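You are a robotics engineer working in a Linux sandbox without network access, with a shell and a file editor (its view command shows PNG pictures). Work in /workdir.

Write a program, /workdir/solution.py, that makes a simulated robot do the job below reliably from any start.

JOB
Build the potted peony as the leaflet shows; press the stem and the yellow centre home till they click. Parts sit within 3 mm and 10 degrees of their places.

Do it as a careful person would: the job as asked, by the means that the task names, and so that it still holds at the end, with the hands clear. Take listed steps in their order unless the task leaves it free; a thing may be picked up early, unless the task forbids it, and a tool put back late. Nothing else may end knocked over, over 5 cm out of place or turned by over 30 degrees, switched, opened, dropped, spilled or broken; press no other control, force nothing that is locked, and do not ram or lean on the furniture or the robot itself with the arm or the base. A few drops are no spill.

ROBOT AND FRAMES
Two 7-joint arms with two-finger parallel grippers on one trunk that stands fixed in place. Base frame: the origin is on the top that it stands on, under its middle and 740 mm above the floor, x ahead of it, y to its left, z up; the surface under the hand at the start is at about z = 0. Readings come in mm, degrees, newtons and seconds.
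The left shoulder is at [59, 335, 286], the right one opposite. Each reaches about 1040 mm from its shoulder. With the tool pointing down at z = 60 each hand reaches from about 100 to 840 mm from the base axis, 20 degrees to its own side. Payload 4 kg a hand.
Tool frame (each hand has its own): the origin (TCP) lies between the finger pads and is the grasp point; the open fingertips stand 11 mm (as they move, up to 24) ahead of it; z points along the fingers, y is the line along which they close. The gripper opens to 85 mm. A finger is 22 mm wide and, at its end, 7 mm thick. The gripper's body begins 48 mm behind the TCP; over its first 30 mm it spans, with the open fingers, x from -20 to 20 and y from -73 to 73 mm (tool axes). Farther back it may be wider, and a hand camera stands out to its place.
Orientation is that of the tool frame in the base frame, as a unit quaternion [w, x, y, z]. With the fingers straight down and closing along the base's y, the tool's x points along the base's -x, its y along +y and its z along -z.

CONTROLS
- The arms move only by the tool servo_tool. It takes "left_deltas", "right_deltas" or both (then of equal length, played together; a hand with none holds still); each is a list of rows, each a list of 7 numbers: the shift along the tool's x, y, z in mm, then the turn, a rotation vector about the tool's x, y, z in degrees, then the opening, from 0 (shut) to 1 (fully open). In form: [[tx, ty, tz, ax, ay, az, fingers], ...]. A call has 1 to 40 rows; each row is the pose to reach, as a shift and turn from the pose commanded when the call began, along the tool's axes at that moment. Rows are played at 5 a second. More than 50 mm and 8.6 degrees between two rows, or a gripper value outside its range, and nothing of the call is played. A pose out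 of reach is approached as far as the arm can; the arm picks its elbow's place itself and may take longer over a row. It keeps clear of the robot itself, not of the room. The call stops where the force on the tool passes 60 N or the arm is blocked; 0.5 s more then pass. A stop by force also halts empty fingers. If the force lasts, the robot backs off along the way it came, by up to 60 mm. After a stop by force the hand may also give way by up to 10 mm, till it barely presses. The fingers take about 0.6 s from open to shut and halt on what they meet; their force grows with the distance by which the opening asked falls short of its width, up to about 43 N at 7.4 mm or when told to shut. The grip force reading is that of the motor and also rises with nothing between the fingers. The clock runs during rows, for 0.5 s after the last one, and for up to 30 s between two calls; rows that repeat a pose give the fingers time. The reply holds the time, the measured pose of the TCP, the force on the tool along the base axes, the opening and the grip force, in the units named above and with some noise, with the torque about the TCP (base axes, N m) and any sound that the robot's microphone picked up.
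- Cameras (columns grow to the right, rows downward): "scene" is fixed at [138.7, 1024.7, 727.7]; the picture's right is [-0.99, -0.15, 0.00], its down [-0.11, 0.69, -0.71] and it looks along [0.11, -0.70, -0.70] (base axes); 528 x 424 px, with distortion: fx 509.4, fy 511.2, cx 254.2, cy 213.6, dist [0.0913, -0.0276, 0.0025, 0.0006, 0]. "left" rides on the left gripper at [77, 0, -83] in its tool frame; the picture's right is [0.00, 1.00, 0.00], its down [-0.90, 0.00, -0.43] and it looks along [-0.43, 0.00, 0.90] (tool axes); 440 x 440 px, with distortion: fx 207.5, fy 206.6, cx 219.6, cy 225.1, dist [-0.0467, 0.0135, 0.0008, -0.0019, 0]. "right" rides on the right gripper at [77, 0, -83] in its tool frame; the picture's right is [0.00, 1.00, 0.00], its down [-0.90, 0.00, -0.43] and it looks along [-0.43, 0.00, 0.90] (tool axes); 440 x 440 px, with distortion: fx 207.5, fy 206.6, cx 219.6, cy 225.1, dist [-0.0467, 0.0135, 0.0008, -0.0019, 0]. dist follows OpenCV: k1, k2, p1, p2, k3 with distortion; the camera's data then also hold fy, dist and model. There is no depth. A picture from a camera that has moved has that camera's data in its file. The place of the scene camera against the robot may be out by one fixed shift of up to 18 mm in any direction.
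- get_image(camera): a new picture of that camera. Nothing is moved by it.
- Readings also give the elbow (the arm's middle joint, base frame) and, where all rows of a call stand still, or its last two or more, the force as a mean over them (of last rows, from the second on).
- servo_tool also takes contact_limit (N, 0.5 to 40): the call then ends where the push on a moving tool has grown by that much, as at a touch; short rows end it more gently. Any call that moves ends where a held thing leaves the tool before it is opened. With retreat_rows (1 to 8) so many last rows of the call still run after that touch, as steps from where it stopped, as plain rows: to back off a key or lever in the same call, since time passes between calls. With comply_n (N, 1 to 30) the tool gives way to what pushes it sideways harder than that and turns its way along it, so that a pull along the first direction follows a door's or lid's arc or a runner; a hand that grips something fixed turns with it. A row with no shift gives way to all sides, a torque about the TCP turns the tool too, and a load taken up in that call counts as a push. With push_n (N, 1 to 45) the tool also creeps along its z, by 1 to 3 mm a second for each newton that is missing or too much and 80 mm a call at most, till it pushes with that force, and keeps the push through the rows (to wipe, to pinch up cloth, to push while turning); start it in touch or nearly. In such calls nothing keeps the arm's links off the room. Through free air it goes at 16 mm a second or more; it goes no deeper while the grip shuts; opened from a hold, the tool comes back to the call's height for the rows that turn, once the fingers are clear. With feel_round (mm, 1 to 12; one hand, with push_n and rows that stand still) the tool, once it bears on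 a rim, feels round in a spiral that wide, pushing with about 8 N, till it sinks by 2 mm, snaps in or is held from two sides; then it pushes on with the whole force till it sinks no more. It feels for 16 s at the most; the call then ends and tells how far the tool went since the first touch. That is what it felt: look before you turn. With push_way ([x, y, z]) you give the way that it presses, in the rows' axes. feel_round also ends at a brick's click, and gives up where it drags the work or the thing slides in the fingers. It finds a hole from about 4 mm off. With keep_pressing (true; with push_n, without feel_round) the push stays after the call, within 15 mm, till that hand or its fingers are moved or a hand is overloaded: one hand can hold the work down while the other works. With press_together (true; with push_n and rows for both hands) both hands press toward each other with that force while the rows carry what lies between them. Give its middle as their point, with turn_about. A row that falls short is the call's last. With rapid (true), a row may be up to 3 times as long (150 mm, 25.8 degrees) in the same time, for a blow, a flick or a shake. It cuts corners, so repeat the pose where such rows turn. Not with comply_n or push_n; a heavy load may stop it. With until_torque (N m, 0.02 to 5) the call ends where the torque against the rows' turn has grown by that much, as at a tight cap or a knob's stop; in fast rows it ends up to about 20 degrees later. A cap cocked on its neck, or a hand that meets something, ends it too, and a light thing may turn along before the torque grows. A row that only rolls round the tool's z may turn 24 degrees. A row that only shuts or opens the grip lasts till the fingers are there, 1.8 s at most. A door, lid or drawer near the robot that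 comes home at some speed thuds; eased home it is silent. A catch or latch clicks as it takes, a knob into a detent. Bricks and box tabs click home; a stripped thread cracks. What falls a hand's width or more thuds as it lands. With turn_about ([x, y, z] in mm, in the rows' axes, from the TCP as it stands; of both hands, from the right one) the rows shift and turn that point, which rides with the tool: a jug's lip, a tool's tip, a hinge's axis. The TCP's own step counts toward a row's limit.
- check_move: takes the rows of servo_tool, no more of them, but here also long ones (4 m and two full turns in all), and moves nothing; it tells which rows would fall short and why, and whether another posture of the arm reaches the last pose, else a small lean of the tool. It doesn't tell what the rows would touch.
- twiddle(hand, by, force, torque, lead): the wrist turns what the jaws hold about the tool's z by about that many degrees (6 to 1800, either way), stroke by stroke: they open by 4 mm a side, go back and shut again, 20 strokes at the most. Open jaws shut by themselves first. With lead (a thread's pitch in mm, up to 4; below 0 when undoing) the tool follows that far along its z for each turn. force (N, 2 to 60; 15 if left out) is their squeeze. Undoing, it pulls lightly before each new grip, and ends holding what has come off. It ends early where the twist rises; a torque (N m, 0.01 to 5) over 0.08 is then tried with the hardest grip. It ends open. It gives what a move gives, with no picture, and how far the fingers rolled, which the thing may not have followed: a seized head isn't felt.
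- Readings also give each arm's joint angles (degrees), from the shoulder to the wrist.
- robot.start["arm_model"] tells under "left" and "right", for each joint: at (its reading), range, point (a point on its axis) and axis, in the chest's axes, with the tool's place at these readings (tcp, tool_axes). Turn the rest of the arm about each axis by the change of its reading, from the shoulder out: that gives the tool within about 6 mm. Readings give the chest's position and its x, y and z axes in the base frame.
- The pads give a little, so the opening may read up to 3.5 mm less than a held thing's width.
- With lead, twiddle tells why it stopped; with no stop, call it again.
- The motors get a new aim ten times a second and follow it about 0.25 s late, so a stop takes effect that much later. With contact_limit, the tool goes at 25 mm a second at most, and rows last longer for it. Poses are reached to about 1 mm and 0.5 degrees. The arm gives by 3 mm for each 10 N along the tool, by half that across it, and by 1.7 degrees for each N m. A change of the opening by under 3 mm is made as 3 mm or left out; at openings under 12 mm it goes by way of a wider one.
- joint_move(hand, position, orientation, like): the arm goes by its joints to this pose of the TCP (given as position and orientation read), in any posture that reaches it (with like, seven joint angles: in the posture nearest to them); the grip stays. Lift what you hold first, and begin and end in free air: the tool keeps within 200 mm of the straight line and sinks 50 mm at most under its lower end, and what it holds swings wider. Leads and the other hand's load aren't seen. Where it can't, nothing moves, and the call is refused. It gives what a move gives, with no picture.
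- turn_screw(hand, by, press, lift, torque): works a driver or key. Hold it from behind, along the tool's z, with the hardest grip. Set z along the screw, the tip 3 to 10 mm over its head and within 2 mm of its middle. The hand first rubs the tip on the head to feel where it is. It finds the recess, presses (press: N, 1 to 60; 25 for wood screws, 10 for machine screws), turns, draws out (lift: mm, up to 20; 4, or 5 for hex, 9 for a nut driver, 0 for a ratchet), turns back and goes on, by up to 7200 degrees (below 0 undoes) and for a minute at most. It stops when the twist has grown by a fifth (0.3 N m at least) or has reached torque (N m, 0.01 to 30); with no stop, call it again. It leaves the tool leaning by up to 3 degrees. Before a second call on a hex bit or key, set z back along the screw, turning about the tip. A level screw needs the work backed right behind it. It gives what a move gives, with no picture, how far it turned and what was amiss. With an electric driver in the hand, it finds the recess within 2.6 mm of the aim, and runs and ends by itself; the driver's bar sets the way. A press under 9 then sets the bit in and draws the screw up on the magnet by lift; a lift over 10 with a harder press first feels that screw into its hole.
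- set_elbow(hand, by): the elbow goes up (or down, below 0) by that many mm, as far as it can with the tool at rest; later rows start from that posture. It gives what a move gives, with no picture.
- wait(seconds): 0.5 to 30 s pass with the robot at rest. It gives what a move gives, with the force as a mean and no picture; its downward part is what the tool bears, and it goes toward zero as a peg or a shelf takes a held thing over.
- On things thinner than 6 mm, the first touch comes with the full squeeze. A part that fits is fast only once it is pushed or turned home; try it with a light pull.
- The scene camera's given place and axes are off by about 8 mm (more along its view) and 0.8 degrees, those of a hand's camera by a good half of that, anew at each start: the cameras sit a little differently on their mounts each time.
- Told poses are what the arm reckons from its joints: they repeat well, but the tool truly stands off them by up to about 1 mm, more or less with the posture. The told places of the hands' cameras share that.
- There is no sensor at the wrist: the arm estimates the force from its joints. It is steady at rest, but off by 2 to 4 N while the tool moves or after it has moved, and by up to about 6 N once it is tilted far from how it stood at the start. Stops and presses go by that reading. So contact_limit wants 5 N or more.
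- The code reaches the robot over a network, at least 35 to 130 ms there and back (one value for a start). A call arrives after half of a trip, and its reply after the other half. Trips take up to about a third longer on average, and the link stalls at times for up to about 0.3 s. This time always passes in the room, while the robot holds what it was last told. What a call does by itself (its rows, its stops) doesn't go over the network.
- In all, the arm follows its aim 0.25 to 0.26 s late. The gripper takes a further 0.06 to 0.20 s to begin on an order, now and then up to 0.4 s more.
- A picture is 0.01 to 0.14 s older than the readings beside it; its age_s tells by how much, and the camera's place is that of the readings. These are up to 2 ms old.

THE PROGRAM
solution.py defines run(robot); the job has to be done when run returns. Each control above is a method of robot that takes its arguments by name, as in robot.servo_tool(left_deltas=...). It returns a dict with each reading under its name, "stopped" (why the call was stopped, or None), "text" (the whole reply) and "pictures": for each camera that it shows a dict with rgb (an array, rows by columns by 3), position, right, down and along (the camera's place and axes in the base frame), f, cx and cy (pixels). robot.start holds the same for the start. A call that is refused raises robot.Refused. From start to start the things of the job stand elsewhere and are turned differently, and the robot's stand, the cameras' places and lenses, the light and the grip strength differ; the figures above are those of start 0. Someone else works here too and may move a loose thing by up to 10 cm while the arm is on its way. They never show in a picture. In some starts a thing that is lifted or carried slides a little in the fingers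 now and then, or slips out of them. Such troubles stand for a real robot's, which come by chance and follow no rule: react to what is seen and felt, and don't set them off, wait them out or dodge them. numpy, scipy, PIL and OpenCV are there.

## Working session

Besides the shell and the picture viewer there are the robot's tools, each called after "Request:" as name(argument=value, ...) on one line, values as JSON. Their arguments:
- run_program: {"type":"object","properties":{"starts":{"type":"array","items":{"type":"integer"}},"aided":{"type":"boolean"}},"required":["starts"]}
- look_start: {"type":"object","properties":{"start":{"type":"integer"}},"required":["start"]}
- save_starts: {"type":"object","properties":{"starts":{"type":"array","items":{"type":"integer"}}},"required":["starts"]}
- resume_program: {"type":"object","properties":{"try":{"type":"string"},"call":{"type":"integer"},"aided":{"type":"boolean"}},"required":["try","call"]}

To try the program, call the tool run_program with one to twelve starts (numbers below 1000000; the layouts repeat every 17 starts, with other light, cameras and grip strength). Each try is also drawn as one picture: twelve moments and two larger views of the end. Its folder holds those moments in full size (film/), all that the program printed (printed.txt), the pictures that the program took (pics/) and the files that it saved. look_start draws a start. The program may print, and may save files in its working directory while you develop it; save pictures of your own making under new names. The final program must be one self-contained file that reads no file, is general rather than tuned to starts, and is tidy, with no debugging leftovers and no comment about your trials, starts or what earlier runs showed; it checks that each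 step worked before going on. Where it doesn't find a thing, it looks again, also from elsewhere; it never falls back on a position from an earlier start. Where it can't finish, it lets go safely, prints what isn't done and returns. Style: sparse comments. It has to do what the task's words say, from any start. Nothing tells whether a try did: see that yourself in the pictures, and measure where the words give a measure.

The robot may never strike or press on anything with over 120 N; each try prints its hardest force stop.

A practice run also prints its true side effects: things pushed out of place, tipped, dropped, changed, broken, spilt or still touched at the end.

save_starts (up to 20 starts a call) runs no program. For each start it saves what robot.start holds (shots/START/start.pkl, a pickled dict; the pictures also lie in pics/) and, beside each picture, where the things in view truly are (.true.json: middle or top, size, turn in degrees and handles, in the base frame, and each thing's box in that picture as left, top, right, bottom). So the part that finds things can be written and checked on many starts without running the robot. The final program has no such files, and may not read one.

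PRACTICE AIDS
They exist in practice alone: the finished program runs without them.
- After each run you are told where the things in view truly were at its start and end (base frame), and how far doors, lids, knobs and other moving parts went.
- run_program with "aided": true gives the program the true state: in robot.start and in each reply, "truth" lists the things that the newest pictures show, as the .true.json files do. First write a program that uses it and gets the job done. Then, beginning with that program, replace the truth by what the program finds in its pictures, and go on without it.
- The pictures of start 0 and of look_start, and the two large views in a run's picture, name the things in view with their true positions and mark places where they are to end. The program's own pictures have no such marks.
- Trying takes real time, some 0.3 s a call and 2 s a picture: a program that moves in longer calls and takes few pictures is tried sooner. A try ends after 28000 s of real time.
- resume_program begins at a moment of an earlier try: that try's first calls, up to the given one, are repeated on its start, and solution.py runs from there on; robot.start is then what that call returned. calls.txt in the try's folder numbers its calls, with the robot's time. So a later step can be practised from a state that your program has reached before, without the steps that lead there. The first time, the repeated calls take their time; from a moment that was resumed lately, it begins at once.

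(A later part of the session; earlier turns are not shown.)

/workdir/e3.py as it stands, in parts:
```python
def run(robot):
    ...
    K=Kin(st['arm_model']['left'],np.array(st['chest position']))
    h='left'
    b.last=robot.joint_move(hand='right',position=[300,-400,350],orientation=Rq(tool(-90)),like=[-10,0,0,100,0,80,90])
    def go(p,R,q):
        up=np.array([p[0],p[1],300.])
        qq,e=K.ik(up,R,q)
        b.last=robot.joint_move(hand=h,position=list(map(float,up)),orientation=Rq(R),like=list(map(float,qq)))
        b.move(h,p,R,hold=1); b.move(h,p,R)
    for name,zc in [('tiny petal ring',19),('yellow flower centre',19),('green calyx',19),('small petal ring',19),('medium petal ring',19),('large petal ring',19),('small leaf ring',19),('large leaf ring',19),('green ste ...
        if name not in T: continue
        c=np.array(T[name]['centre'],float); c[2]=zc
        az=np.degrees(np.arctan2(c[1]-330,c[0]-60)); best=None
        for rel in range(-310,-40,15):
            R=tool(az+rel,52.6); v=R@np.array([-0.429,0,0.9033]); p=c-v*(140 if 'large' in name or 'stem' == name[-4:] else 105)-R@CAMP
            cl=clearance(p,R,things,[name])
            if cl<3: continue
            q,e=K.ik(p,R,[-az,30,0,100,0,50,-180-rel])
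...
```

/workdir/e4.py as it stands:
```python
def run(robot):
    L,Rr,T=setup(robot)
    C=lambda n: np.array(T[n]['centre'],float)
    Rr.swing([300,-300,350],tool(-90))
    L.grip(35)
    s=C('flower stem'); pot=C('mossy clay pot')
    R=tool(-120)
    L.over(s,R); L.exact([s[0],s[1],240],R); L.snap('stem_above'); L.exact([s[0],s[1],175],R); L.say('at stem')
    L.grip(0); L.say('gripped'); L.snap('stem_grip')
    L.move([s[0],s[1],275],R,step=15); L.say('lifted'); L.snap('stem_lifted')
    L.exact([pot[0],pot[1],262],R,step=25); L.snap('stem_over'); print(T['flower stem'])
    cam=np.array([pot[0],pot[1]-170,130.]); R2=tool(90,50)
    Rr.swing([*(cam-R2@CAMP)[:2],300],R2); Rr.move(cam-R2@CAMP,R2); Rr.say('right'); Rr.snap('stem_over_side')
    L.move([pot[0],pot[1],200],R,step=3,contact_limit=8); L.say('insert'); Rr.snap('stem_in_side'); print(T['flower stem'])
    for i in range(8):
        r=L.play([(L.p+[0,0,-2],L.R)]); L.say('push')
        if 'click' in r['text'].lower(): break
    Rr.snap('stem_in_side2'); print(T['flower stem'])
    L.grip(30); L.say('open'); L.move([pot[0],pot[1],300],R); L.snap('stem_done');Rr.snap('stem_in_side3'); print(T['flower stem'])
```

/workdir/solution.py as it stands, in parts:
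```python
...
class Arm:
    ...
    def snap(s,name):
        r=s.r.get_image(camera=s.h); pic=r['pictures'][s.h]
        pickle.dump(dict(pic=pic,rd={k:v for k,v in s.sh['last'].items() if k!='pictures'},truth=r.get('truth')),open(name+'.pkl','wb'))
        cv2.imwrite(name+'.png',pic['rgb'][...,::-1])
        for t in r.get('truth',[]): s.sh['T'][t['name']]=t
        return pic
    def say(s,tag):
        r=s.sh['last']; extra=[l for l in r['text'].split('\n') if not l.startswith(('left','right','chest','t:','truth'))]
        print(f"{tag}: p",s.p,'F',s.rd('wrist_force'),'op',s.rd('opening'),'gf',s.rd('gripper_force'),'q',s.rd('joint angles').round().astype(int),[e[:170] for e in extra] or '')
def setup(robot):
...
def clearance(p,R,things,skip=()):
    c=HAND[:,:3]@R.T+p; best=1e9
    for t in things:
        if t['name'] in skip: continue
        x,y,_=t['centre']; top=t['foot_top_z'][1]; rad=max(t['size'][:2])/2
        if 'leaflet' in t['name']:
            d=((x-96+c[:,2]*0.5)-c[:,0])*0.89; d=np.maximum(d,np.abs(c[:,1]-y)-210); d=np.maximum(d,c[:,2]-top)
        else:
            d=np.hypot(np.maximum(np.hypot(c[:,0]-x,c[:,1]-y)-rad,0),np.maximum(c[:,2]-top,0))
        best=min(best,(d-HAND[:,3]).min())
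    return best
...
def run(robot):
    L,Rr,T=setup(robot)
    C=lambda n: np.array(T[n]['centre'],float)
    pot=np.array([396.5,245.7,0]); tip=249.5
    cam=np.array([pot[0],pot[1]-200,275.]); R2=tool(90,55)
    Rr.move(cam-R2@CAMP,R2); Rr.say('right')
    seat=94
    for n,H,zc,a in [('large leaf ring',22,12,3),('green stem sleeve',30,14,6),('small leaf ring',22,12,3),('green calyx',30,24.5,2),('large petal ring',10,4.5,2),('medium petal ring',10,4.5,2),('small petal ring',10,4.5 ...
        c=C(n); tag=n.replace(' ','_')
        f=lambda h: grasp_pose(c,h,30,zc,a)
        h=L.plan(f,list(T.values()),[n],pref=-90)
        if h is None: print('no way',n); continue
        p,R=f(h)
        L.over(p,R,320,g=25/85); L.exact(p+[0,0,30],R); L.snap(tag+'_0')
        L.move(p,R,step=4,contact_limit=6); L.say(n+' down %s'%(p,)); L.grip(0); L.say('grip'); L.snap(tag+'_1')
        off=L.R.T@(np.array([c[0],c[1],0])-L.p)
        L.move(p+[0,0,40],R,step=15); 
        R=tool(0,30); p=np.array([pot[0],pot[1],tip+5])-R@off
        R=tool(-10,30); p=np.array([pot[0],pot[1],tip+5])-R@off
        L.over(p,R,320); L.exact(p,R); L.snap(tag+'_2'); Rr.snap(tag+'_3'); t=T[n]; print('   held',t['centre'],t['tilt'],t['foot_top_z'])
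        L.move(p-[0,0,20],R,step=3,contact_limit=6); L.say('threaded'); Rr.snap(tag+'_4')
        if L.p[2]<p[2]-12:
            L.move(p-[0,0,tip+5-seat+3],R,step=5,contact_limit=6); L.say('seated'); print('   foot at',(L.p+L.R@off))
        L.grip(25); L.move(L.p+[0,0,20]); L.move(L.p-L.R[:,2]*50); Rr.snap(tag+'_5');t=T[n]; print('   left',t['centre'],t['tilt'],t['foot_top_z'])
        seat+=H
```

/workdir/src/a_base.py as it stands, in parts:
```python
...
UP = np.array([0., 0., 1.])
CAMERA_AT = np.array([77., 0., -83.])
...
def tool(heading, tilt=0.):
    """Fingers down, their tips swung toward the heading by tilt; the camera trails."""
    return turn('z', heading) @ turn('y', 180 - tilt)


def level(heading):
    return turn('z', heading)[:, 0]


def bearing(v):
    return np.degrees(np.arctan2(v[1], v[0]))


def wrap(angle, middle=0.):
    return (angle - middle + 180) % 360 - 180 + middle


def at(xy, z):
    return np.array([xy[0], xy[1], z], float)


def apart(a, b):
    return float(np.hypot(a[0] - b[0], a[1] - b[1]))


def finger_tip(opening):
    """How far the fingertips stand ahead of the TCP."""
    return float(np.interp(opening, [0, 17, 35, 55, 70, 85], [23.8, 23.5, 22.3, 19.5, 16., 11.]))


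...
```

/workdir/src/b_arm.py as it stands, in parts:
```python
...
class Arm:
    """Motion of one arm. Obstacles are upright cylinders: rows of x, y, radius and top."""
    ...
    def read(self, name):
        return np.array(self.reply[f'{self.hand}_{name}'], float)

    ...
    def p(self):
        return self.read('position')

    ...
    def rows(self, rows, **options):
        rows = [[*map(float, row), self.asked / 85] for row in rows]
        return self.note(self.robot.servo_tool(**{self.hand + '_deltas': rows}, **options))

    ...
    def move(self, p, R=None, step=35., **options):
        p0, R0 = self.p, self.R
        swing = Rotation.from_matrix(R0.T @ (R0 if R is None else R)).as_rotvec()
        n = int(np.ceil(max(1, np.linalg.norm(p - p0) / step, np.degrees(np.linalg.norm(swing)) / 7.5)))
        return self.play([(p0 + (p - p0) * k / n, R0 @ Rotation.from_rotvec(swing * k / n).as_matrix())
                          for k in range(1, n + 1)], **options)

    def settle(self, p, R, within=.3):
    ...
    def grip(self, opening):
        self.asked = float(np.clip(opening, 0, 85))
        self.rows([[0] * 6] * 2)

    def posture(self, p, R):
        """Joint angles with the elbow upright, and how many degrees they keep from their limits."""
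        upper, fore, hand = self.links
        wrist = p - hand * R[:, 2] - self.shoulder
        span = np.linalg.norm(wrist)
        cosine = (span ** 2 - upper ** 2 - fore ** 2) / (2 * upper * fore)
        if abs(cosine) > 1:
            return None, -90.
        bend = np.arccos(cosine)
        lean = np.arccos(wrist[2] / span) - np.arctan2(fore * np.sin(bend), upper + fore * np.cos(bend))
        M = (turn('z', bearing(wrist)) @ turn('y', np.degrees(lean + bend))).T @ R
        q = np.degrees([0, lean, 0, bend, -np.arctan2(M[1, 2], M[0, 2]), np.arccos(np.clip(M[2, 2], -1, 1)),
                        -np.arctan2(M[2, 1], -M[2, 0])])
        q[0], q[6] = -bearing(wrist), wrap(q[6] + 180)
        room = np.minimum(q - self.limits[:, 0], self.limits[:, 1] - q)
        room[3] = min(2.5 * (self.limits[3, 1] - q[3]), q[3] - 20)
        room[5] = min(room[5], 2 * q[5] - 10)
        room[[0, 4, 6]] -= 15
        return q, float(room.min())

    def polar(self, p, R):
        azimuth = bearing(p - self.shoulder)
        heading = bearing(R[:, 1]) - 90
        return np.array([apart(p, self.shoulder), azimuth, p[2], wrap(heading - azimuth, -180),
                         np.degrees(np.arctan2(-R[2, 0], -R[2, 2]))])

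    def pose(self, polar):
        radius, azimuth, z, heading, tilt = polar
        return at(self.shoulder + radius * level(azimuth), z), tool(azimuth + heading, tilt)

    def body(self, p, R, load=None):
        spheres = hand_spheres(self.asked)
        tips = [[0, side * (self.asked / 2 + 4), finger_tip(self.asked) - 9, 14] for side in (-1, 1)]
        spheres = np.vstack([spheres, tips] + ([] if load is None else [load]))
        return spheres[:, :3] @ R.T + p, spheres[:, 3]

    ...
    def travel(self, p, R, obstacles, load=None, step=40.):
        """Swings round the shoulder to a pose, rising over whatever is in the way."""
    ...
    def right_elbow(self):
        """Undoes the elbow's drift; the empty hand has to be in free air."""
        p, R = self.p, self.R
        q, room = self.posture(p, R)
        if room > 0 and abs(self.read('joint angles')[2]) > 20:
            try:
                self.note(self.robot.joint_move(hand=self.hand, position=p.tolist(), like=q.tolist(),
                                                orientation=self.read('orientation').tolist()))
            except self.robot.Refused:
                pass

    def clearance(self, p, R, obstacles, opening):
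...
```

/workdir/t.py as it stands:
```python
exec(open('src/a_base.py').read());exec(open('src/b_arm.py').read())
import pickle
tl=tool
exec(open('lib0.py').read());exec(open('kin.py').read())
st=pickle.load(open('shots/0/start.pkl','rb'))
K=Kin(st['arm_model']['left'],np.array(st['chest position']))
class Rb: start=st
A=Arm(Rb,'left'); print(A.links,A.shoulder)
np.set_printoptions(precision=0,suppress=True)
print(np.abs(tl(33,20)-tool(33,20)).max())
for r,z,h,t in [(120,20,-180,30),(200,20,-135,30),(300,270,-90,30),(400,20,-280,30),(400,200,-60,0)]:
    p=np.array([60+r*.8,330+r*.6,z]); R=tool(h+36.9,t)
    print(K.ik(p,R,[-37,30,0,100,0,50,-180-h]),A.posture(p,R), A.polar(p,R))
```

```bash
cd /workdir; python3 - <<'E'
s=open('src/b_arm.py').read()
s=s.replace("""bend, -np.arctan2(M[1, 2], M[0, 2]), np.arccos(np.clip(M[2, 2], -1, 1)),
                        -np.arctan2(M[2, 1], -M[2, 0])])
        q[0], q[6] = -bearing(wrist), wrap(q[6] + 180)""","""bend, np.arctan2(M[1, 2], M[0, 2]), np.arccos(np.clip(M[2, 2], -1, 1)),
                        np.arctan2(-M[2, 1], M[2, 0])])
        q[0] = -bearing(wrist)""")
open('src/b_arm.py','w').write(s)
E
python3 t.py | tail -3
cat > src/x_aided.py <<'E'
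import pickle
np.set_printoptions(precision=1,suppress=True,linewidth=200)
# name: hub height, radius, height, tilt, corner z, corner lead, approach opening, grip opening
PARTS={'large leaf ring':(22,72,22,35,11,3,26,0),'green stem sleeve':(30,9,30,35,12,6,28,0),'small leaf ring':(22,50,22,30,11,3,26,0),
'green calyx':(30,26,30,30,24.5,2,24,0),'large petal ring':(10,57,26,30,4,2,22,0),'medium petal ring':(10,49,28,30,4,2,22,0),'small petal ring':(10,39,28,30,4,2,22,0),
'tiny petal ring':(10,27,24,30,7,4,66,0),'yellow flower centre':(27,12,27,30,11,6,33,0)}
def grasp_pose(c,head,tilt,zc,a,op):
    R=tool(head,tilt)
    return at(c,zc)-a*level(head)-R@np.array([11,0,finger_tip(op)]),R
def aim(target,head,tilt,elev,dist,side=0):
    R=tool(head,tilt); e=np.radians(elev)
    return target-dist*(np.cos(e)*level(head)-np.sin(e)*UP)+side*level(head+90)-R@CAMERA_AT,R
def run(robot):
    L,Rr=Arm(robot,'left'),Arm(robot,'right')
    T={t['name']:t for t in robot.start['truth']}; log=[]
    def snap(tag):
        r=robot.get_image(camera='left'); pic=r['pictures']['left']
        for t in r['truth']: T[t['name']]=t
        log.append(dict(tag=tag,pic=pic,p=L.p,R=L.R,op=L.opening,truth=r['truth'],T=dict(T)))
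        return {t['name']:t for t in r['truth']}
    def say(tag,st=None): print(f"{L.reply['t']:.0f} {tag}: p",L.p,'F',L.read('wrist_force'),'op',L.opening,'q',L.read('joint angles').round().astype(int),(st or '')[:60],L.heard); L.heard=''
    C=lambda n: np.array(T[n]['centre'],float)
    def obst(skip=()):
        o=[[60,330,55,330],[60,-330,55,400],[-20,0,60,400]]
        for n,t in T.items():
            if n in skip or 'leaflet' in n or 'board' in n: continue
            o.append([*t['centre'][:2],max(t['size'][:2])/2*(1.4 if 'block' in n else 1),t['foot_top_z'][1]])
        return np.array(o,float)
    def choose(f,o,op,pref=None):
        best=None; az=bearing(f(0)[0][0]-L.shoulder)
        for rel in range(-320,-35,10):
            poses=f(az+rel)
            room=min(L.posture(p,R)[1] for p,R in poses); cl=min(L.clearance(p,R,o,op) for p,R in poses)
            wall=min(((490+c[:,2]/2-c[:,0])*.89-r).min() for c,r in [L.body(*x) for x in poses])
            sc=min(room,20)+3*min(room,5)+min(cl,30)+3*min(cl,8)+.5*min(wall,15)-(0 if pref is None else abs(wrap(az+rel-pref))/30)
            if best is None or sc>best[0]: best=(sc,az+rel,rel,round(room),round(cl),round(wall))
        print('   heading',best[2:]); return best[1]
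    def held(tag,n):
        t=snap(tag).get(n)
        if t:
            c=np.array([*t['centre'][:2],np.mean(t['foot_top_z'])]); print('   ',tag,'in hand',L.R.T@(c-L.p),'tilt',t['tilt'],'op',L.opening)
        else: print('   ',tag,'not seen')
    try:
        c=Rr.polar(Rr.p,Rr.R); Rr.move(at(Rr.p,380)); Rr.travel(*Rr.pose([330,-55,380,-60,0]),np.array([[0,0,0,0.]]))
        L.move(at(L.p,330))
        for k,c in enumerate([[330,70,330,-180,0],[400,10,330,-130,0],[420,-45,330,-130,0],[330,-75,330,-200,0]]):
            L.travel(*L.pose(c),obst()); L.right_elbow(); snap('survey%d'%k); say('survey')
        pot=C('mossy clay pot'); az=bearing(pot-L.shoulder)
        for k,(rel,tilt,el,d) in enumerate([(-270,0,85,250),(-180,0,60,260),(-90,0,85,250),(-90,25,55,250),(-180,25,60,250)]):
            L.travel(*aim(at(pot,82),az+rel,tilt,el,d),obst()); snap('cal%d'%k); say('cal')
        n='flower stem'; s=C(n); L.asked=30
        h=choose(lambda h:[(at(s,175),tool(h))],obst([n]),30,bearing(s-L.shoulder)-100); R=tool(h)
        L.travel(at(s,250)+60*level(h+90),R,obst()); L.right_elbow(); snap('stem_a'); L.move(at(s,250)-60*level(h+90),R); snap('stem_b'); s=C(n)
        L.move(at(s,250),R); L.settle(at(s,240),R); snap('stem_c'); s=C(n); L.settle(at(s,240),R)
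        L.move(at(s,175),R,step=20); L.grip(0); held('stem_grip',n)
        L.move(at(s,225),R,step=12); held('stem_lift',n)
        pot=C('mossy clay pot'); R=tool(bearing(pot-L.shoulder)-100)
        load=[[0,0,z,10] for z in (40,80,120,160)]
        L.travel(at(pot,270)+90*R[:,1],R,obst([n]),load); held('stem_near',n); pot=C('mossy clay pot')
        L.move(at(pot,260),R); L.settle(at(pot,260),R); held('stem_over',n); L.settle(L.p+at(C('mossy clay pot')-C(n),0),R)
        say('insert',L.move(L.p-50*UP,R,step=4,contact_limit=7))
        for i in range(11):
            L.rows([[0,0,2,0,0,0]])
            if 'snap' in L.heard: break
        say('pressed'); L.grip(30); L.move(at(L.p,300)); snap('stem_done'); seat=94
        for n,(H,rad,top,tilt,zc,a,op,gop) in PARTS.items():
            tag=n.replace(' ','_'); print(n); L.asked=op
            for k in range(3):
                c=C(n)
                f=lambda h:[grasp_pose(c,h,tilt,zc,a,op),aim(at(c,H),h,tilt,65,170)]
                h=choose(f,obst([n]),op,bearing(c-L.shoulder)-120); (p,R),look=f(h)
                L.travel(*look,obst()); L.right_elbow(); snap(tag+'_far')
                if apart(C(n),c)>2: print('   MOVED',c,C(n)); continue
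                L.travel(p+(top-zc+12)*UP,R,obst([n])); L.settle(p+(top-zc+12)*UP,R); snap(tag+'_hover')
                if apart(C(n),c)>2: print('   MOVED late',c,C(n)); continue
                break
            st=L.move(p,R,step=4,contact_limit=6); print('   short by %.1f'%(L.p[2]-p[2]),st and st[:20])
            L.grip(gop); held(tag+'_grip',n); off=L.R.T@(at(c,0)-L.p)
            L.move(L.p+35*UP,R,step=12); held(tag+'_lift',n)
            if L.opening<5: say('LOST'); break
            pot=C('flower stem'); load=[[*(off+R.T@(14*UP+max(rad-16,0)*level(b))),16] for b in range(0,360,45)]
            f=lambda h:[(at(pot,z)+y*level(h+90)-tool(h,tilt)@off,tool(h,tilt)) for z,y in ((seat,0),(255,0),(275,70),(275,-70))]
            h=choose(f,obst([n,'flower stem']),20,bearing(pot-L.shoulder)-110); poses=f(h); R=poses[0][1]
            L.travel(*poses[2],obst([n]),load); held(tag+'_a',n)
            L.move(*poses[3]); held(tag+'_b',n)
            if L.opening<5: say('LOST'); break
            if apart(pot,C('flower stem'))>2: print('   POT MOVED',pot,C('flower stem'))
            pot=C('flower stem'); poses=f(h)
            L.move(poses[1][0]+10*UP,R); L.settle(*poses[1]); held(tag+'_over',n); print('   error',C(n)-C('flower stem'))
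            st=L.move(poses[0][0]+(8 if 'tiny' in n else -3)*UP,R,step=5,contact_limit=6); say('down; foot %.1f'%(L.p+L.R@off)[2],st); snap(tag+'_seat')
            L.grip(L.opening+6); L.move(L.p+18*UP-5*level(h),step=10); L.move(L.p-60*R[:,2]); L.move(at(L.p,max(L.p[2],310))); t=snap(tag+'_done').get(n)
            print('   left',t and (t['centre'],t['tilt'],t['foot_top_z']),'stem',C('flower stem'))
            seat+=H
        else:
            pot=C('flower stem'); R=tool(h); L.grip(0); L.move(at(pot,305),R); L.settle(at(pot,300),R)
            say('touch',L.move(at(pot,280),R,step=3,contact_limit=6))
            for i in range(11):
                L.rows([[0,0,2,0,0,0]])
                if 'snap' in L.heard: break
            say('pressed'); L.move(at(pot,340)); t=snap('end').get(n); print(t)
    except Trouble as e: print('TROUBLE',e); say('')
    pickle.dump(log,open('log.pkl','wb'))
E
cat src/a_base.py src/b_arm.py src/x_aided.py > solution.py
```

```text
(array([-64.,   9.,  -0., 112., -27.,  75., -52.]), np.float64(3.349013195984397e-13)) (array([-64.,   9.,   0., 112., -27.,  75., -52.]), 41.63749911979701) [300.  37. 270. -90.  30.]
(array([-15.,  45.,   0., 115.,  51.,  39.,  32.]), np.float64(7.224230752709623e-13)) (array([-15.,  45.,   0., 115.,  51.,  39.,  32.]), 67.61379756078394) [ 400.   37.   20. -280.   30.]
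(array([ -37.,   19.,   -0.,  104.,    0.,   56., -120.]), np.float64(3.600127290492005e-13)) (array([ -37.,   19.,    0.,  104.,    0.,   56., -120.]), 39.981355082978325) [400.  37. 200. -60.  -0.]
```

Request:
run_program(starts=[3], aided=true)

```text
start 3: the program ran to its end; ended at 253 s after 207 calls; force stops 0; side effects: none; picture: runs/009_start3/film.png
truly, at the start (base frame, mm): mossy clay pot middle [330.0, 380.0, 41.0], turned -92.0 degrees; large leaf ring middle [421.0, 630.0, 11.0], turned -89.0 degrees; green stem sleeve middle [479.0, 343.0, 15.0], turned 44.0 degrees; small leaf ring middle [158.0, 90.0, 11.0], turned 114.0 degrees; green calyx middle [299.0, 621.0, 15.0], turned -33.0 degrees; large petal ring middle [504.0, 48.0, 13.0], turned -11.0 degrees; medium petal ring middle [377.0, 214.0, 14.0], turned 59.0 degrees; small petal ring middle [210.0, 463.0, 14.0], turned 102.0 degrees; tiny petal ring middle [209.0, 346.0, 12.0], turned 59.0 degrees; flower stem middle [382.0, 491.0, 104.0], turned -112.0 degrees; yellow flower centre middle [119.0, 272.0, 13.0], turned -15.0 degrees; teal succulent middle [350.0, -97.0, 25.0], turned -16.0 degrees; red berry cluster middle [428.0, -97.0, 26.0], turned 58.0 degrees; teal succulent middle [272.0, -97.0, 25.0], turned -90.0 degrees; drilled block middle [382.0, 491.0, 17.0], turned -112.0 degrees; cream rose middle [350.0, -173.0, 26.0], turned 21.0 degrees
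truly, at the end (base frame, mm): mossy clay pot middle [330.0, 381.0, 41.0], turned -92.0 degrees; large leaf ring middle [330.0, 381.0, 105.0], turned -110.0 degrees; green stem sleeve middle [330.0, 381.0, 131.0], turned -130.0 degrees; small leaf ring middle [327.0, 379.0, 157.0], turned -148.0 degrees; green calyx middle [330.0, 381.0, 183.0], turned -57.0 degrees; large petal ring middle [192.0, 361.0, 31.0], turned -119.0 degrees; medium petal ring middle [377.0, 214.0, 14.0], turned 59.0 degrees; small petal ring middle [187.0, 489.0, 20.0], turned 129.0 degrees; tiny petal ring middle [209.0, 339.0, 16.0], turned 55.0 degrees; flower stem middle [330.0, 381.0, 152.0], turned -129.0 degrees; yellow flower centre middle [119.0, 272.0, 13.0], turned -15.0 degrees; drilled board middle [350.0, -645.0, 9.0], turned -90.0 degrees; peony leaflet middle [632.0, 409.0, 133.0], turned -90.0 degrees; wreath ring middle [385.0, -391.0, 13.0], turned -90.0 degrees
stem sleeve
   heading (-280, 61, 31, -8)
   short by -0.4 None
    green_stem_sleeve_grip in hand [ 4.4  0.4 23.5] tilt 0 op 16.8
    green_stem_sleeve_lift in hand [ 3.8  0.3 23.5] tilt 0 op 16.8
   heading (-110, 23, 28, 170)
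    green_stem_sleeve_a in hand [ 4.1 -1.1 23.5] tilt 0 op 16.8
    green_stem_sleeve_b in hand [ 3.9 -0.5 23.7] tilt 0 op 16.8
    green_stem_sleeve_over in hand [ 4.1 -0.1 23.6] tilt 0 op 16.8
   error [ -1.   0. 118.]
151 down; foot 116.0: p [331.1 390.7 152.8] F [-1.  -2.5  1.5] op 16.8 q [-19  29  27 117 -34  72 -14] stopped in row 29 (left hand): the force on the tool changed 
   left ([330.0, 380.0, 131.0], 0, [116.0, 146.0]) stem [330. 380. 152.]
small leaf ring
   heading (-120, 53, 87, 199)
   short by -0.3 None
    small_leaf_ring_grip in hand [ 8.9 -3.  24. ] tilt 0 op 17.6
    small_leaf_ring_lift in hand [ 8.1 -3.5 24.3] tilt 0 op 17.6
   heading (-110, 26, 29, 181)
    small_leaf_ring_a in hand [ 8.6 -3.3 24.5] tilt 1 op 17.2
    small_leaf_ring_b in hand [10.  -3.5 23.4] tilt 0 op 16.8
    small_leaf_ring_over in hand [ 9.8 -3.4 23.6] tilt 0 op 16.8
   error [ -4.   2. 114.]
182 down; foot 146.2: p [331.  383.4 182.4] F [-1.4 -3.5  1.5] op 16.8 q [-16  21  25 117 -29  71 -23] stopped in row 23 (left hand): the force on the tool changed 
   left ([327.0, 381.0, 157.0], 0, [146.0, 168.0]) stem [330. 381. 152.]
green calyx
   heading (-120, 49, 105, 159)
   short by 2.2 stopped in row 5 (le
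    green_calyx_grip in hand [14.7 -0.1 34.6] tilt 2 op 16.8
    green_calyx_lift in hand [14.8 -0.6 35.3] tilt 2 op 16.8
   heading (-110, 23, 44, 189)
    green_calyx_a in hand [14.6 -0.7 35.3] tilt 3 op 16.8
    green_calyx_b in hand [14.7 -0.6 34.9] tilt 3 op 16.8
    green_calyx_over in hand [14.4 -1.  35.2] tilt 3 op 16.8
   error [ -1.  -1. 118.]
215 down; foot 168.4: p [331.4 385.7 221.2] F [-2.1 -2.5  2.9] op 16.8 q [-42  17  -8 113 -20  73 -37] stopped in row 18 (left hand): the force on the tool changed 
   left ([330.0, 381.0, 183.0], 0, [168.0, 198.0]) stem [330. 381. 152.]
large petal ring
   heading (-320, 38, 69, -23)
   short by 1.3 None
    large_petal_ring_grip in hand [ 5.  -0.8 16.9] tilt 0 op 16.8
    large_petal_ring_lift in hand [ 4.8 -0.8 17.2] tilt 0 op 16.8
   heading (-110, 27, 21, 179)
    large_petal_ring_a in hand [ 4.5 -1.2 17.1] tilt 0 op 16.8
    large_petal_ring_b in hand [ 98.2 -63.7 251.6] tilt 170 op 0.0
253 LOST: p [261.4 395.7 304.8] F [-0.2 -3.1  1.3] op 0.0 q [  1   4  49 112 -18  91 -29]
```

```bash
cd /workdir; cat runs/009*/printed.txt | head -90
```

```text
12 survey: p [173.3 640.4 330. ] F [-0.8 -0.5  1.3] op 85.2 q [-66   3   4  99   0  78   1]  
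16 survey: p [454.  399.4 330.5] F [ 0.  -0.3  0.7] op 85.2 q [-10  12   0  88   0  80 -50]  
21 survey: p [357.1  32.3 329.8] F [-0.5 -0.1 -0.2] op 85.2 q [ 44  15  -1  84   0  80 -50]  
26 survey: p [144.7  11.7 330.4] F [-0.9 -2.  -0.2] op 85.2 q [74  3 -1 99  0 78 20]  
30 cal: p [322.1 433.2 247.3] F [-0.6 -1.1 -0.3] op 85.2 q [ 14   0  37 119   0  62 102]  
33 cal: p [382.3 390.  224. ] F [-0.9 -0.6  0.7] op 85.2 q [ 28  10  45 115  -8  58  10]  
36 cal: p [339.6 325.6 248.5] F [-1.1 -1.4 -0.4] op 85.2 q [  50   -2   49  119    2   61 -102]  
38 cal: p [323.2 418.2 243.6] F [ 0.5 -1.5 -0.1] op 85.2 q [ 12  14  66 117 -31  78 -33]  
42 cal: p [349.4 382.8 256.2] F [-0.9 -0.9  0.8] op 85.2 q [19 23 41 98 -9 89 15]  
   heading (-100, 68, 99, 138)
    stem_grip in hand [-0.  -0.2 71.6] tilt 0 op 8.1
    stem_lift in hand [-0.5 -0.4 71.4] tilt 1 op 8.1
    stem_near in hand [ 0.1 -0.3 71.6] tilt 0 op 8.1
    stem_over in hand [ 0.3 -0.3 71.3] tilt 0 op 8.1
74 insert: p [330.4 379.1 224.6] F [ 0.1 -1.1  1.3] op 8.1 q [-18   2  -7 121   0  57 -81] stopped in row 11 (left hand): the force on the tool changed 
76 pressed: p [330.4 379.8 223.2] F [-2.8 -1.  13.2] op 8.1 q [-18   2  -7 122   0  56 -80]  heard: snap
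large leaf ring
   heading (-120, 36, 54, 43)
   short by 0.1 None
    large_leaf_ring_grip in hand [ 8.9 -0.1 24.4] tilt 0 op 17.6
    large_leaf_ring_lift in hand [ 8.9 -0.2 24.4] tilt 0 op 17.6
   heading (-110, 23, 39, 161)
    large_leaf_ring_a in hand [ 8.5 -0.3 24.9] tilt 0 op 17.6
    large_leaf_ring_b in hand [ 8.9 -0.1 25. ] tilt 0 op 17.6
    large_leaf_ring_over in hand [ 8.8 -0.2 25.1] tilt 0 op 17.6
   error [ -1.   0. 114.]
108 down; foot 94.5: p [330.4 387.2 130.6] F [-0.3 -1.9 -0.4] op 17.6 q [-42  30  -6 118 -24  60 -28] stopped in row 33 (left hand): the force on the tool changed 
   left ([329.0, 380.0, 105.0], 0, [94.0, 116.0]) stem [330. 380. 152.]
green stem sleeve
   heading (-280, 61, 31, -8)
   short by -0.4 None
    green_stem_sleeve_grip in hand [ 4.4  0.4 23.5] tilt 0 op 16.8
    green_stem_sleeve_lift in hand [ 3.8  0.3 23.5] tilt 0 op 16.8
   heading (-110, 23, 28, 170)
    green_stem_sleeve_a in hand [ 4.1 -1.1 23.5] tilt 0 op 16.8
    green_stem_sleeve_b in hand [ 3.9 -0.5 23.7] tilt 0 op 16.8
    green_stem_sleeve_over in hand [ 4.1 -0.1 23.6] tilt 0 op 16.8
   error [ -1.   0. 118.]
151 down; foot 116.0: p [331.1 390.7 152.8] F [-1.  -2.5  1.5] op 16.8 q [-19  29  27 117 -34  72 -14] stopped in row 29 (left hand): the force on the tool changed 
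   left ([330.0, 380.0, 131.0], 0, [116.0, 146.0]) stem [330. 380. 152.]
small leaf ring
   heading (-120, 53, 87, 199)
   short by -0.3 None
    small_leaf_ring_grip in hand [ 8.9 -3.  24. ] tilt 0 op 17.6
    small_leaf_ring_lift in hand [ 8.1 -3.5 24.3] tilt 0 op 17.6
   heading (-110, 26, 29, 181)
    small_leaf_ring_a in hand [ 8.6 -3.3 24.5] tilt 1 op 17.2
    small_leaf_ring_b in hand [10.  -3.5 23.4] tilt 0 op 16.8
    small_leaf_ring_over in hand [ 9.8 -3.4 23.6] tilt 0 op 16.8
   error [ -4.   2. 114.]
182 down; foot 146.2: p [331.  383.4 182.4] F [-1.4 -3.5  1.5] op 16.8 q [-16  21  25 117 -29  71 -23] stopped in row 23 (left hand): the force on the tool changed 
   left ([327.0, 381.0, 157.0], 0, [146.0, 168.0]) stem [330. 381. 152.]
green calyx
   heading (-120, 49, 105, 159)
   short by 2.2 stopped in row 5 (le
    green_calyx_grip in hand [14.7 -0.1 34.6] tilt 2 op 16.8
    green_calyx_lift in hand [14.8 -0.6 35.3] tilt 2 op 16.8
   heading (-110, 23, 44, 189)
    green_calyx_a in hand [14.6 -0.7 35.3] tilt 3 op 16.8
    green_calyx_b in hand [14.7 -0.6 34.9] tilt 3 op 16.8
    green_calyx_over in hand [14.4 -1.  35.2] tilt 3 op 16.8
   error [ -1.  -1. 118.]
215 down; foot 168.4: p [331.4 385.7 221.2] F [-2.1 -2.5  2.9] op 16.8 q [-42  17  -8 113 -20  73 -37] stopped in row 18 (left hand): the force on the tool changed 
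   left ([330.0, 381.0, 183.0], 0, [168.0, 198.0]) stem [330. 381. 152.]
large petal ring
   heading (-320, 38, 69, -23)
   short by 1.3 None
    large_petal_ring_grip in hand [ 5.  -0.8 16.9] tilt 0 op 16.8
    large_petal_ring_lift in hand [ 4.8 -0.8 17.2] tilt 0 op 16.8
   heading (-110, 27, 21, 179)
    large_petal_ring_a in hand [ 4.5 -1.2 17.1] tilt 0 op 16.8
    large_petal_ring_b in hand [ 98.2 -63.7 251.6] tilt 170 op 0.0
253 LOST: p [261.4 395.7 304.8] F [-0.2 -3.1  1.3] op 0.0 q [  1   4  49 112 -18  91 -29]  
```

```bash
cd /workdir; python3 - <<'E'
s=open('src/x_aided.py').read()
s=s.replace("def run(robot):\n","def run(robot):\n    LOG=open('log.txt','w')\n    def print(*a): LOG.write(' '.join(map(str,a))+'\\n'); LOG.flush()\n")
s=s.replace("    C=lambda n: np.array(T[n]['centre'],float)\n","""    def C(n):
        c=np.array(T[n]['centre'],float)
        if n=='small leaf ring': c+=OFF*level(T[n]['yaw']+OFFA)
        return c
    note=L.note
    def note2(r):
        if r['stopped'] and 'changed by as much' not in r['stopped'] or 'heard' in r['text']: print('   !! t',r['t'],r['left_position'],r['left_opening'],r['stopped'],[l for l in r['text'].split('\\n') if l.startswith('heard')])
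        return note(r)
    L.note=note2
""")
s=s.replace("print('   ',tag,'in hand'","print('   ',L.reply['t'],tag,'in hand'")
s=s.replace("if L.opening<5: say('LOST'); break","if L.opening<5: say('LOST'); continue")
s=s.replace("            L.travel(*poses[2],obst([n]),load); held(tag+'_a',n)\n","            try: L.travel(*poses[2],obst([n]),load,step=40)\n            except Trouble as e: print('TROUBLE',e)\n            held(tag+'_a',n)\n            if L.opening<5: say('LOST'); continue\n")
s=s.replace("import pickle\n","import pickle\nOFF,OFFA=3.5,0\n")
open('src/x_aided.py','w').write(s)
E
python3 - <<'E'
import pickle,numpy as np
lg=pickle.load(open('/workdir/runs/009_start3/log.pkl','rb'))
for e in lg:
    if e['tag'].endswith('done'): print(e['tag'],[(t['centre'],t['yaw']) for t in e['truth'] if t['name'] in('small leaf ring','flower stem')])
E
tail -12 runs/009_start3/calls.txt
```

```text
stem_done [([158.0, 90.0, 11.0], 114.0), ([330.0, 380.0, 152.0], -129.0)]
large_leaf_ring_done [([158.0, 90.0, 11.0], 114.0), ([330.0, 380.0, 152.0], -129.0)]
green_stem_sleeve_done [([158.0, 90.0, 11.0], 114.0), ([330.0, 380.0, 152.0], -129.0)]
small_leaf_ring_done [([327.0, 381.0, 157.0], -165.0), ([330.0, 381.0, 152.0], -129.0)]
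green_calyx_done [([327.0, 380.0, 157.0], -165.0), ([330.0, 381.0, 152.0], -129.0)]
196 236.3 s get_image
197 238.9 s servo_tool
198 240.3 s servo_tool
199 240.3 s get_image
200 241.5 s servo_tool
201 241.6 s get_image
202 245.5 s servo_tool
203 250.3 s servo_tool
204 251.4 s servo_tool
205 251.5 s get_image
206 253.2 s servo_tool
207 253.2 s get_image
```

```bash
cd /workdir; sed -i 's/^OFF,OFFA=3.5,0/OFF,OFFA=-3.2,0/' src/x_aided.py; cat src/a_base.py src/b_arm.py src/x_aided.py > solution.py
```

```text
(no output)
```

Request:
run_program(starts=[0,1,2,5,6,8], aided=true)

```text
start 0: the program ran to its end; ended at 431 s after 358 calls; force stops 0; side effects: peony leaflet on the floor; picture: runs/010_start0/film.png
truly, at the start (base frame, mm): mossy clay pot middle [349.0, 380.0, 41.0], turned -93.0 degrees; large leaf ring middle [403.0, 634.0, 11.0], turned -87.0 degrees; green stem sleeve middle [224.0, 341.0, 15.0], turned 153.0 degrees; small leaf ring middle [197.0, 136.0, 11.0], turned 89.0 degrees; green calyx middle [161.0, 355.0, 15.0], turned 33.0 degrees; large petal ring middle [565.0, 92.0, 13.0], turned 142.0 degrees; medium petal ring middle [378.0, 214.0, 14.0], turned -3.0 degrees; small petal ring middle [90.0, 595.0, 14.0], turned -110.0 degrees; tiny petal ring middle [177.0, 454.0, 12.0], turned -169.0 degrees; flower stem middle [417.0, 503.0, 104.0], turned -103.0 degrees; yellow flower centre middle [250.0, 263.0, 13.0], turned 38.0 degrees; teal succulent middle [350.0, -97.0, 25.0], turned -16.0 degrees; red berry cluster middle [428.0, -97.0, 26.0], turned 58.0 degrees; teal succulent middle [272.0, -97.0, 25.0], turned -90.0 degrees; drilled block middle [417.0, 503.0, 17.0], turned -103.0 degrees; cream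 rose middle [350.0, -173.0, 26.0], turned 21.0 degrees
truly, at the end (base frame, mm): mossy clay pot middle [348.0, 381.0, 41.0], turned -92.0 degrees; large leaf ring middle [348.0, 381.0, 105.0], turned -111.0 degrees; green stem sleeve middle [348.0, 381.0, 131.0], turned -28.0 degrees; small leaf ring middle [345.0, 380.0, 157.0], turned -163.0 degrees; green calyx middle [348.0, 380.0, 183.0], turned 157.0 degrees; large petal ring middle [350.0, 381.0, 211.0], turned 35.0 degrees; medium petal ring middle [348.0, 380.0, 222.0], turned 107.0 degrees; small petal ring middle [349.0, 381.0, 232.0], turned -176.0 degrees; tiny petal ring middle [347.0, 380.0, 240.0], turned -178.0 degrees; yellow flower centre middle [348.0, 381.0, 253.0], turned 168.0 degrees; drilled block middle [408.0, 511.0, 17.0], turned -112.0 degrees; drilled board middle [350.0, -645.0, 9.0], turned -90.0 degrees; wreath ring middle [385.0, -391.0, 13.0], turned -90.0 degrees

start 1: the program ran to its end; ended at 402 s after 358 calls; force stops 0; side effects: none; picture: runs/010_start1/film.png
truly, at the start (base frame, mm): mossy clay pot middle [342.0, 220.0, 41.0], turned -91.0 degrees; large leaf ring middle [486.0, 529.0, 11.0], turned 82.0 degrees; green stem sleeve middle [460.0, 226.0, 15.0], turned 14.0 degrees; small leaf ring middle [227.0, -122.0, 11.0], turned -103.0 degrees; green calyx middle [434.0, 394.0, 15.0], turned -175.0 degrees; large petal ring middle [395.0, -60.0, 13.0], turned 109.0 degrees; medium petal ring middle [223.0, 22.0, 14.0], turned 160.0 degrees; small petal ring middle [323.0, 466.0, 14.0], turned -84.0 degrees; tiny petal ring middle [95.0, 180.0, 12.0], turned 117.0 degrees; flower stem middle [309.0, 369.0, 104.0], turned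 -81.0 degrees; yellow flower centre middle [435.0, 295.0, 13.0], turned -74.0 degrees; drilled block middle [309.0, 369.0, 17.0], turned -81.0 degrees; peony leaflet middle [594.0, 220.0, 133.0], turned -90.0 degrees; red berry cluster middle [378.0, -247.0, 26.0], turned 58.0 degrees; teal succulent middle [300.0, -247.0, 25.0], turned -16.0 degrees; teal succulent middle [222.0, -247.0, 25.0], turned -90.0 degrees
truly, at the end (base frame, mm): mossy clay pot middle [342.0, 221.0, 41.0], turned -91.0 degrees; large leaf ring middle [342.0, 221.0, 105.0], turned -33.0 degrees; small leaf ring middle [344.0, 218.0, 157.0], turned -60.0 degrees; large petal ring middle [340.0, 222.0, 211.0], turned 161.0 degrees; medium petal ring middle [342.0, 221.0, 222.0], turned -154.0 degrees; small petal ring middle [342.0, 221.0, 232.0], turned -123.0 degrees; tiny petal ring middle [341.0, 221.0, 240.0], turned -148.0 degrees; yellow flower centre middle [342.0, 221.0, 253.0], turned -90.0 degrees; drilled block middle [309.0, 369.0, 17.0], turned -81.0 degrees; peony leaflet middle [571.0, 60.0, 133.0], turned -81.0 degrees; wreath ring middle [335.0, -541.0, 13.0], turned -90.0 degrees; drilled board middle [300.0, -795.0, 9.0], turned -90.0 degrees; pine cone middle [222.0, -323.0, 30.0], turned -53.0 degrees; cream rose middle [300.0, -323.0, 26.0], turned 21.0 degrees

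start 2: the program ran to its end; ended at 411 s after 362 calls; force stops 0; side effects: none; picture: runs/010_start2/film.png
truly, at the start (base frame, mm): mossy clay pot middle [345.0, 384.0, 41.0], turned -97.0 degrees; large leaf ring middle [322.0, 660.0, 11.0], turned 90.0 degrees; green stem sleeve middle [584.0, 110.0, 15.0], turned -154.0 degrees; small leaf ring middle [255.0, 25.0, 11.0], turned 119.0 degrees; green calyx middle [256.0, 278.0, 15.0], turned -12.0 degrees; large petal ring middle [466.0, 242.0, 13.0], turned 1.0 degrees; medium petal ring middle [477.0, 369.0, 14.0], turned 4.0 degrees; small petal ring middle [159.0, 432.0, 14.0], turned 91.0 degrees; tiny petal ring middle [157.0, 569.0, 12.0], turned -50.0 degrees; flower stem middle [268.0, 521.0, 104.0], turned -106.0 degrees; yellow flower centre middle [131.0, 238.0, 13.0], turned -87.0 degrees; teal succulent middle [350.0, -97.0, 25.0], turned -16.0 degrees; red berry cluster middle [428.0, -97.0, 26.0], turned 58.0 degrees; teal succulent middle [272.0, -97.0, 25.0], turned -90.0 degrees; drilled board middle [350.0, -135.0, 9.0], turned -90.0 degrees; cream rose middle [350.0, -173.0, 26.0], turned 21.0 degrees
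truly, at the end (base frame, mm): mossy clay pot middle [345.0, 384.0, 41.0], turned -97.0 degrees; large leaf ring middle [346.0, 384.0, 105.0], turned 60.0 degrees; small leaf ring middle [342.0, 383.0, 157.0], turned -163.0 degrees; large petal ring middle [344.0, 383.0, 211.0], turned -124.0 degrees; medium petal ring middle [345.0, 384.0, 222.0], turned 20.0 degrees; small petal ring middle [345.0, 384.0, 232.0], turned 94.0 degrees; tiny petal ring middle [345.0, 383.0, 240.0], turned -97.0 degrees; yellow flower centre middle [345.0, 384.0, 253.0], turned 49.0 degrees; drilled block middle [268.0, 521.0, 17.0], turned -106.0 degrees; drilled board middle [350.0, -645.0, 9.0], turned -90.0 degrees; peony leaflet middle [654.0, 511.0, 133.0], turned -90.0 degrees; wreath ring middle [385.0, -391.0, 13.0], turned -90.0 degrees

start 5: the program ran to its end; ended at 408 s after 366 calls; force stops 0; side effects: none; picture: runs/010_start5/film.png
truly, at the start (base frame, mm): mossy clay pot middle [427.0, 192.0, 41.0], turned -177.0 degrees; large leaf ring middle [425.0, 470.0, 11.0], turned -89.0 degrees; green stem sleeve middle [420.0, -114.0, 15.0], turned 75.0 degrees; small leaf ring middle [292.0, -30.0, 11.0], turned -48.0 degrees; green calyx middle [284.0, 350.0, 15.0], turned -98.0 degrees; large petal ring middle [448.0, 44.0, 13.0], turned -112.0 degrees; medium petal ring middle [215.0, 125.0, 14.0], turned 51.0 degrees; small petal ring middle [231.0, 480.0, 14.0], turned 173.0 degrees; tiny petal ring middle [287.0, 237.0, 12.0], turned 176.0 degrees; flower stem middle [406.0, 307.0, 104.0], turned -77.0 degrees; yellow flower centre middle [482.0, 326.0, 13.0], turned 112.0 degrees; drilled block middle [406.0, 307.0, 17.0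], turned -77.0 degrees; peony leaflet middle [641.0, 260.0, 133.0], turned -88.0 degrees; teal succulent middle [350.0, -197.0, 25.0], turned -16.0 degrees; red berry cluster middle [428.0, -197.0, 26.0], turned 58.0 degrees; teal succulent middle [272.0, -197.0, 25.0], turned -90.0 degrees
truly, at the end (base frame, mm): mossy clay pot middle [427.0, 192.0, 41.0], turned -177.0 degrees; large leaf ring middle [426.0, 192.0, 105.0], turned -107.0 degrees; green stem sleeve middle [426.0, 191.0, 131.0], turned -35.0 degrees; small leaf ring middle [430.0, 191.0, 157.0], turned -7.0 degrees; large petal ring middle [428.0, 192.0, 211.0], turned 29.0 degrees; medium petal ring middle [427.0, 192.0, 222.0], turned 124.0 degrees; small petal ring middle [426.0, 192.0, 232.0], turned 119.0 degrees; tiny petal ring middle [427.0, 192.0, 240.0], turned -21.0 degrees; yellow flower centre middle [427.0, 192.0, 253.0], turned 92.0 degrees; drilled block middle [406.0, 307.0, 17.0], turned -77.0 degrees; peony leaflet middle [650.0, 313.0, 133.0], turned -89.0 degrees; wreath ring middle [385.0, -491.0, 13.0], turned -90.0 degrees; drilled board middle [350.0, -745.0, 9.0], turned -90.0 degrees

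start 6: the program ran to its end; ended at 401 s after 357 calls; force stops 0; side effects: none; picture: runs/010_start6/film.png
truly, at the start (base frame, mm): mossy clay pot middle [444.0, 305.0, 41.0], turned -33.0 degrees; large leaf ring middle [383.0, 641.0, 11.0], turned -175.0 degrees; green stem sleeve middle [212.0, 461.0, 15.0], turned 49.0 degrees; small leaf ring middle [183.0, 15.0, 11.0], turned -16.0 degrees; green calyx middle [202.0, 392.0, 15.0], turned -88.0 degrees; large petal ring middle [451.0, 63.0, 13.0], turned -174.0 degrees; medium petal ring middle [272.0, 247.0, 14.0], turned 45.0 degrees; small petal ring middle [171.0, 559.0, 14.0], turned 153.0 degrees; tiny petal ring middle [286.0, 432.0, 12.0], turned -174.0 degrees; flower stem middle [418.0, 508.0, 104.0], turned -89.0 degrees; yellow flower centre middle [126.0, 657.0, 13.0], turned -119.0 degrees; teal succulent middle [350.0, -97.0, 25.0], turned -16.0 degrees; red berry cluster middle [428.0, -97.0, 26.0], turned 58.0 degrees; teal succulent middle [272.0, -97.0, 25.0], turned -90.0 degrees; cream rose middle [350.0, -173.0, 26.0], turned 21.0 degrees; teal succulent middle [428.0, -173.0, 25.0], turned 95.0 degrees
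truly, at the end (base frame, mm): mossy clay pot middle [444.0, 304.0, 41.0], turned -33.0 degrees; large leaf ring middle [444.0, 304.0, 105.0], turned 156.0 degrees; green stem sleeve middle [444.0, 304.0, 131.0], turned 44.0 degrees; small leaf ring middle [446.0, 307.0, 157.0], turned 61.0 degrees; green calyx middle [444.0, 304.0, 183.0], turned -87.0 degrees; large petal ring middle [445.0, 305.0, 211.0], turned 70.0 degrees; medium petal ring middle [444.0, 304.0, 222.0], turned 153.0 degrees; small petal ring middle [444.0, 304.0, 232.0], turned 88.0 degrees; tiny petal ring middle [443.0, 304.0, 240.0], turned 167.0 degrees; yellow flower centre middle [444.0, 304.0, 253.0], turned 167.0 degrees; peony leaflet middle [646.0, 349.0, 133.0], turned -89.0 degrees; drilled block middle [418.0, 508.0, 17.0], turned -89.0 degrees; drilled board middle [350.0, -645.0, 9.0], turned -90.0 degrees; wreath ring middle [385.0, -391.0, 13.0], turned -90.0 degrees

start 8: the program ran to its end; ended at 396 s after 361 calls; force stops 0; side effects: none; picture: runs/010_start8/film.png
truly, at the start (base frame, mm): mossy clay pot middle [377.0, 377.0, 41.0], turned -105.0 degrees; large leaf ring middle [380.0, 650.0, 11.0], turned 80.0 degrees; green stem sleeve middle [239.0, 424.0, 15.0], turned 80.0 degrees; small leaf ring middle [150.0, 123.0, 11.0], turned -161.0 degrees; green calyx middle [263.0, 480.0, 15.0], turned -170.0 degrees; large petal ring middle [445.0, 126.0, 13.0], turned 0.0 degrees; medium petal ring middle [283.0, 237.0, 14.0], turned -2.0 degrees; small petal ring middle [154.0, 659.0, 14.0], turned -73.0 degrees; tiny petal ring middle [397.0, 239.0, 12.0], turned 100.0 degrees; flower stem middle [383.0, 504.0, 104.0], turned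 -104.0 degrees; yellow flower centre middle [478.0, 257.0, 13.0], turned 102.0 degrees; teal succulent middle [350.0, -97.0, 25.0], turned -16.0 degrees; red berry cluster middle [428.0, -97.0, 26.0], turned 58.0 degrees; teal succulent middle [272.0, -97.0, 25.0], turned -90.0 degrees; drilled block middle [383.0, 504.0, 17.0], turned -104.0 degrees; cream rose middle [350.0, -173.0, 26.0], turned 21.0 degrees
truly, at the end (base frame, mm): mossy clay pot middle [377.0, 377.0, 41.0], turned -105.0 degrees; large leaf ring middle [376.0, 378.0, 105.0], turned 54.0 degrees; green stem sleeve middle [376.0, 378.0, 131.0], turned 91.0 degrees; small leaf ring middle [377.0, 374.0, 157.0], turned -77.0 degrees; green calyx middle [376.0, 377.0, 183.0], turned 176.0 degrees; large petal ring middle [378.0, 376.0, 211.0], turned -13.0 degrees; medium petal ring middle [376.0, 377.0, 222.0], turned 109.0 degrees; small petal ring middle [376.0, 377.0, 232.0], turned -131.0 degrees; tiny petal ring middle [376.0, 377.0, 240.0], turned -86.0 degrees; yellow flower centre middle [377.0, 377.0, 253.0], turned -50.0 degrees; drilled block middle [383.0, 504.0, 17.0], turned -104.0 degrees; peony leaflet middle [628.0, 336.0, 133.0], turned -90.0 degrees; drilled board middle [350.0, -645.0, 9.0], turned -90.0 degrees; wreath ring middle [385.0, -391.0, 13.0], turned -90.0 degrees
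```

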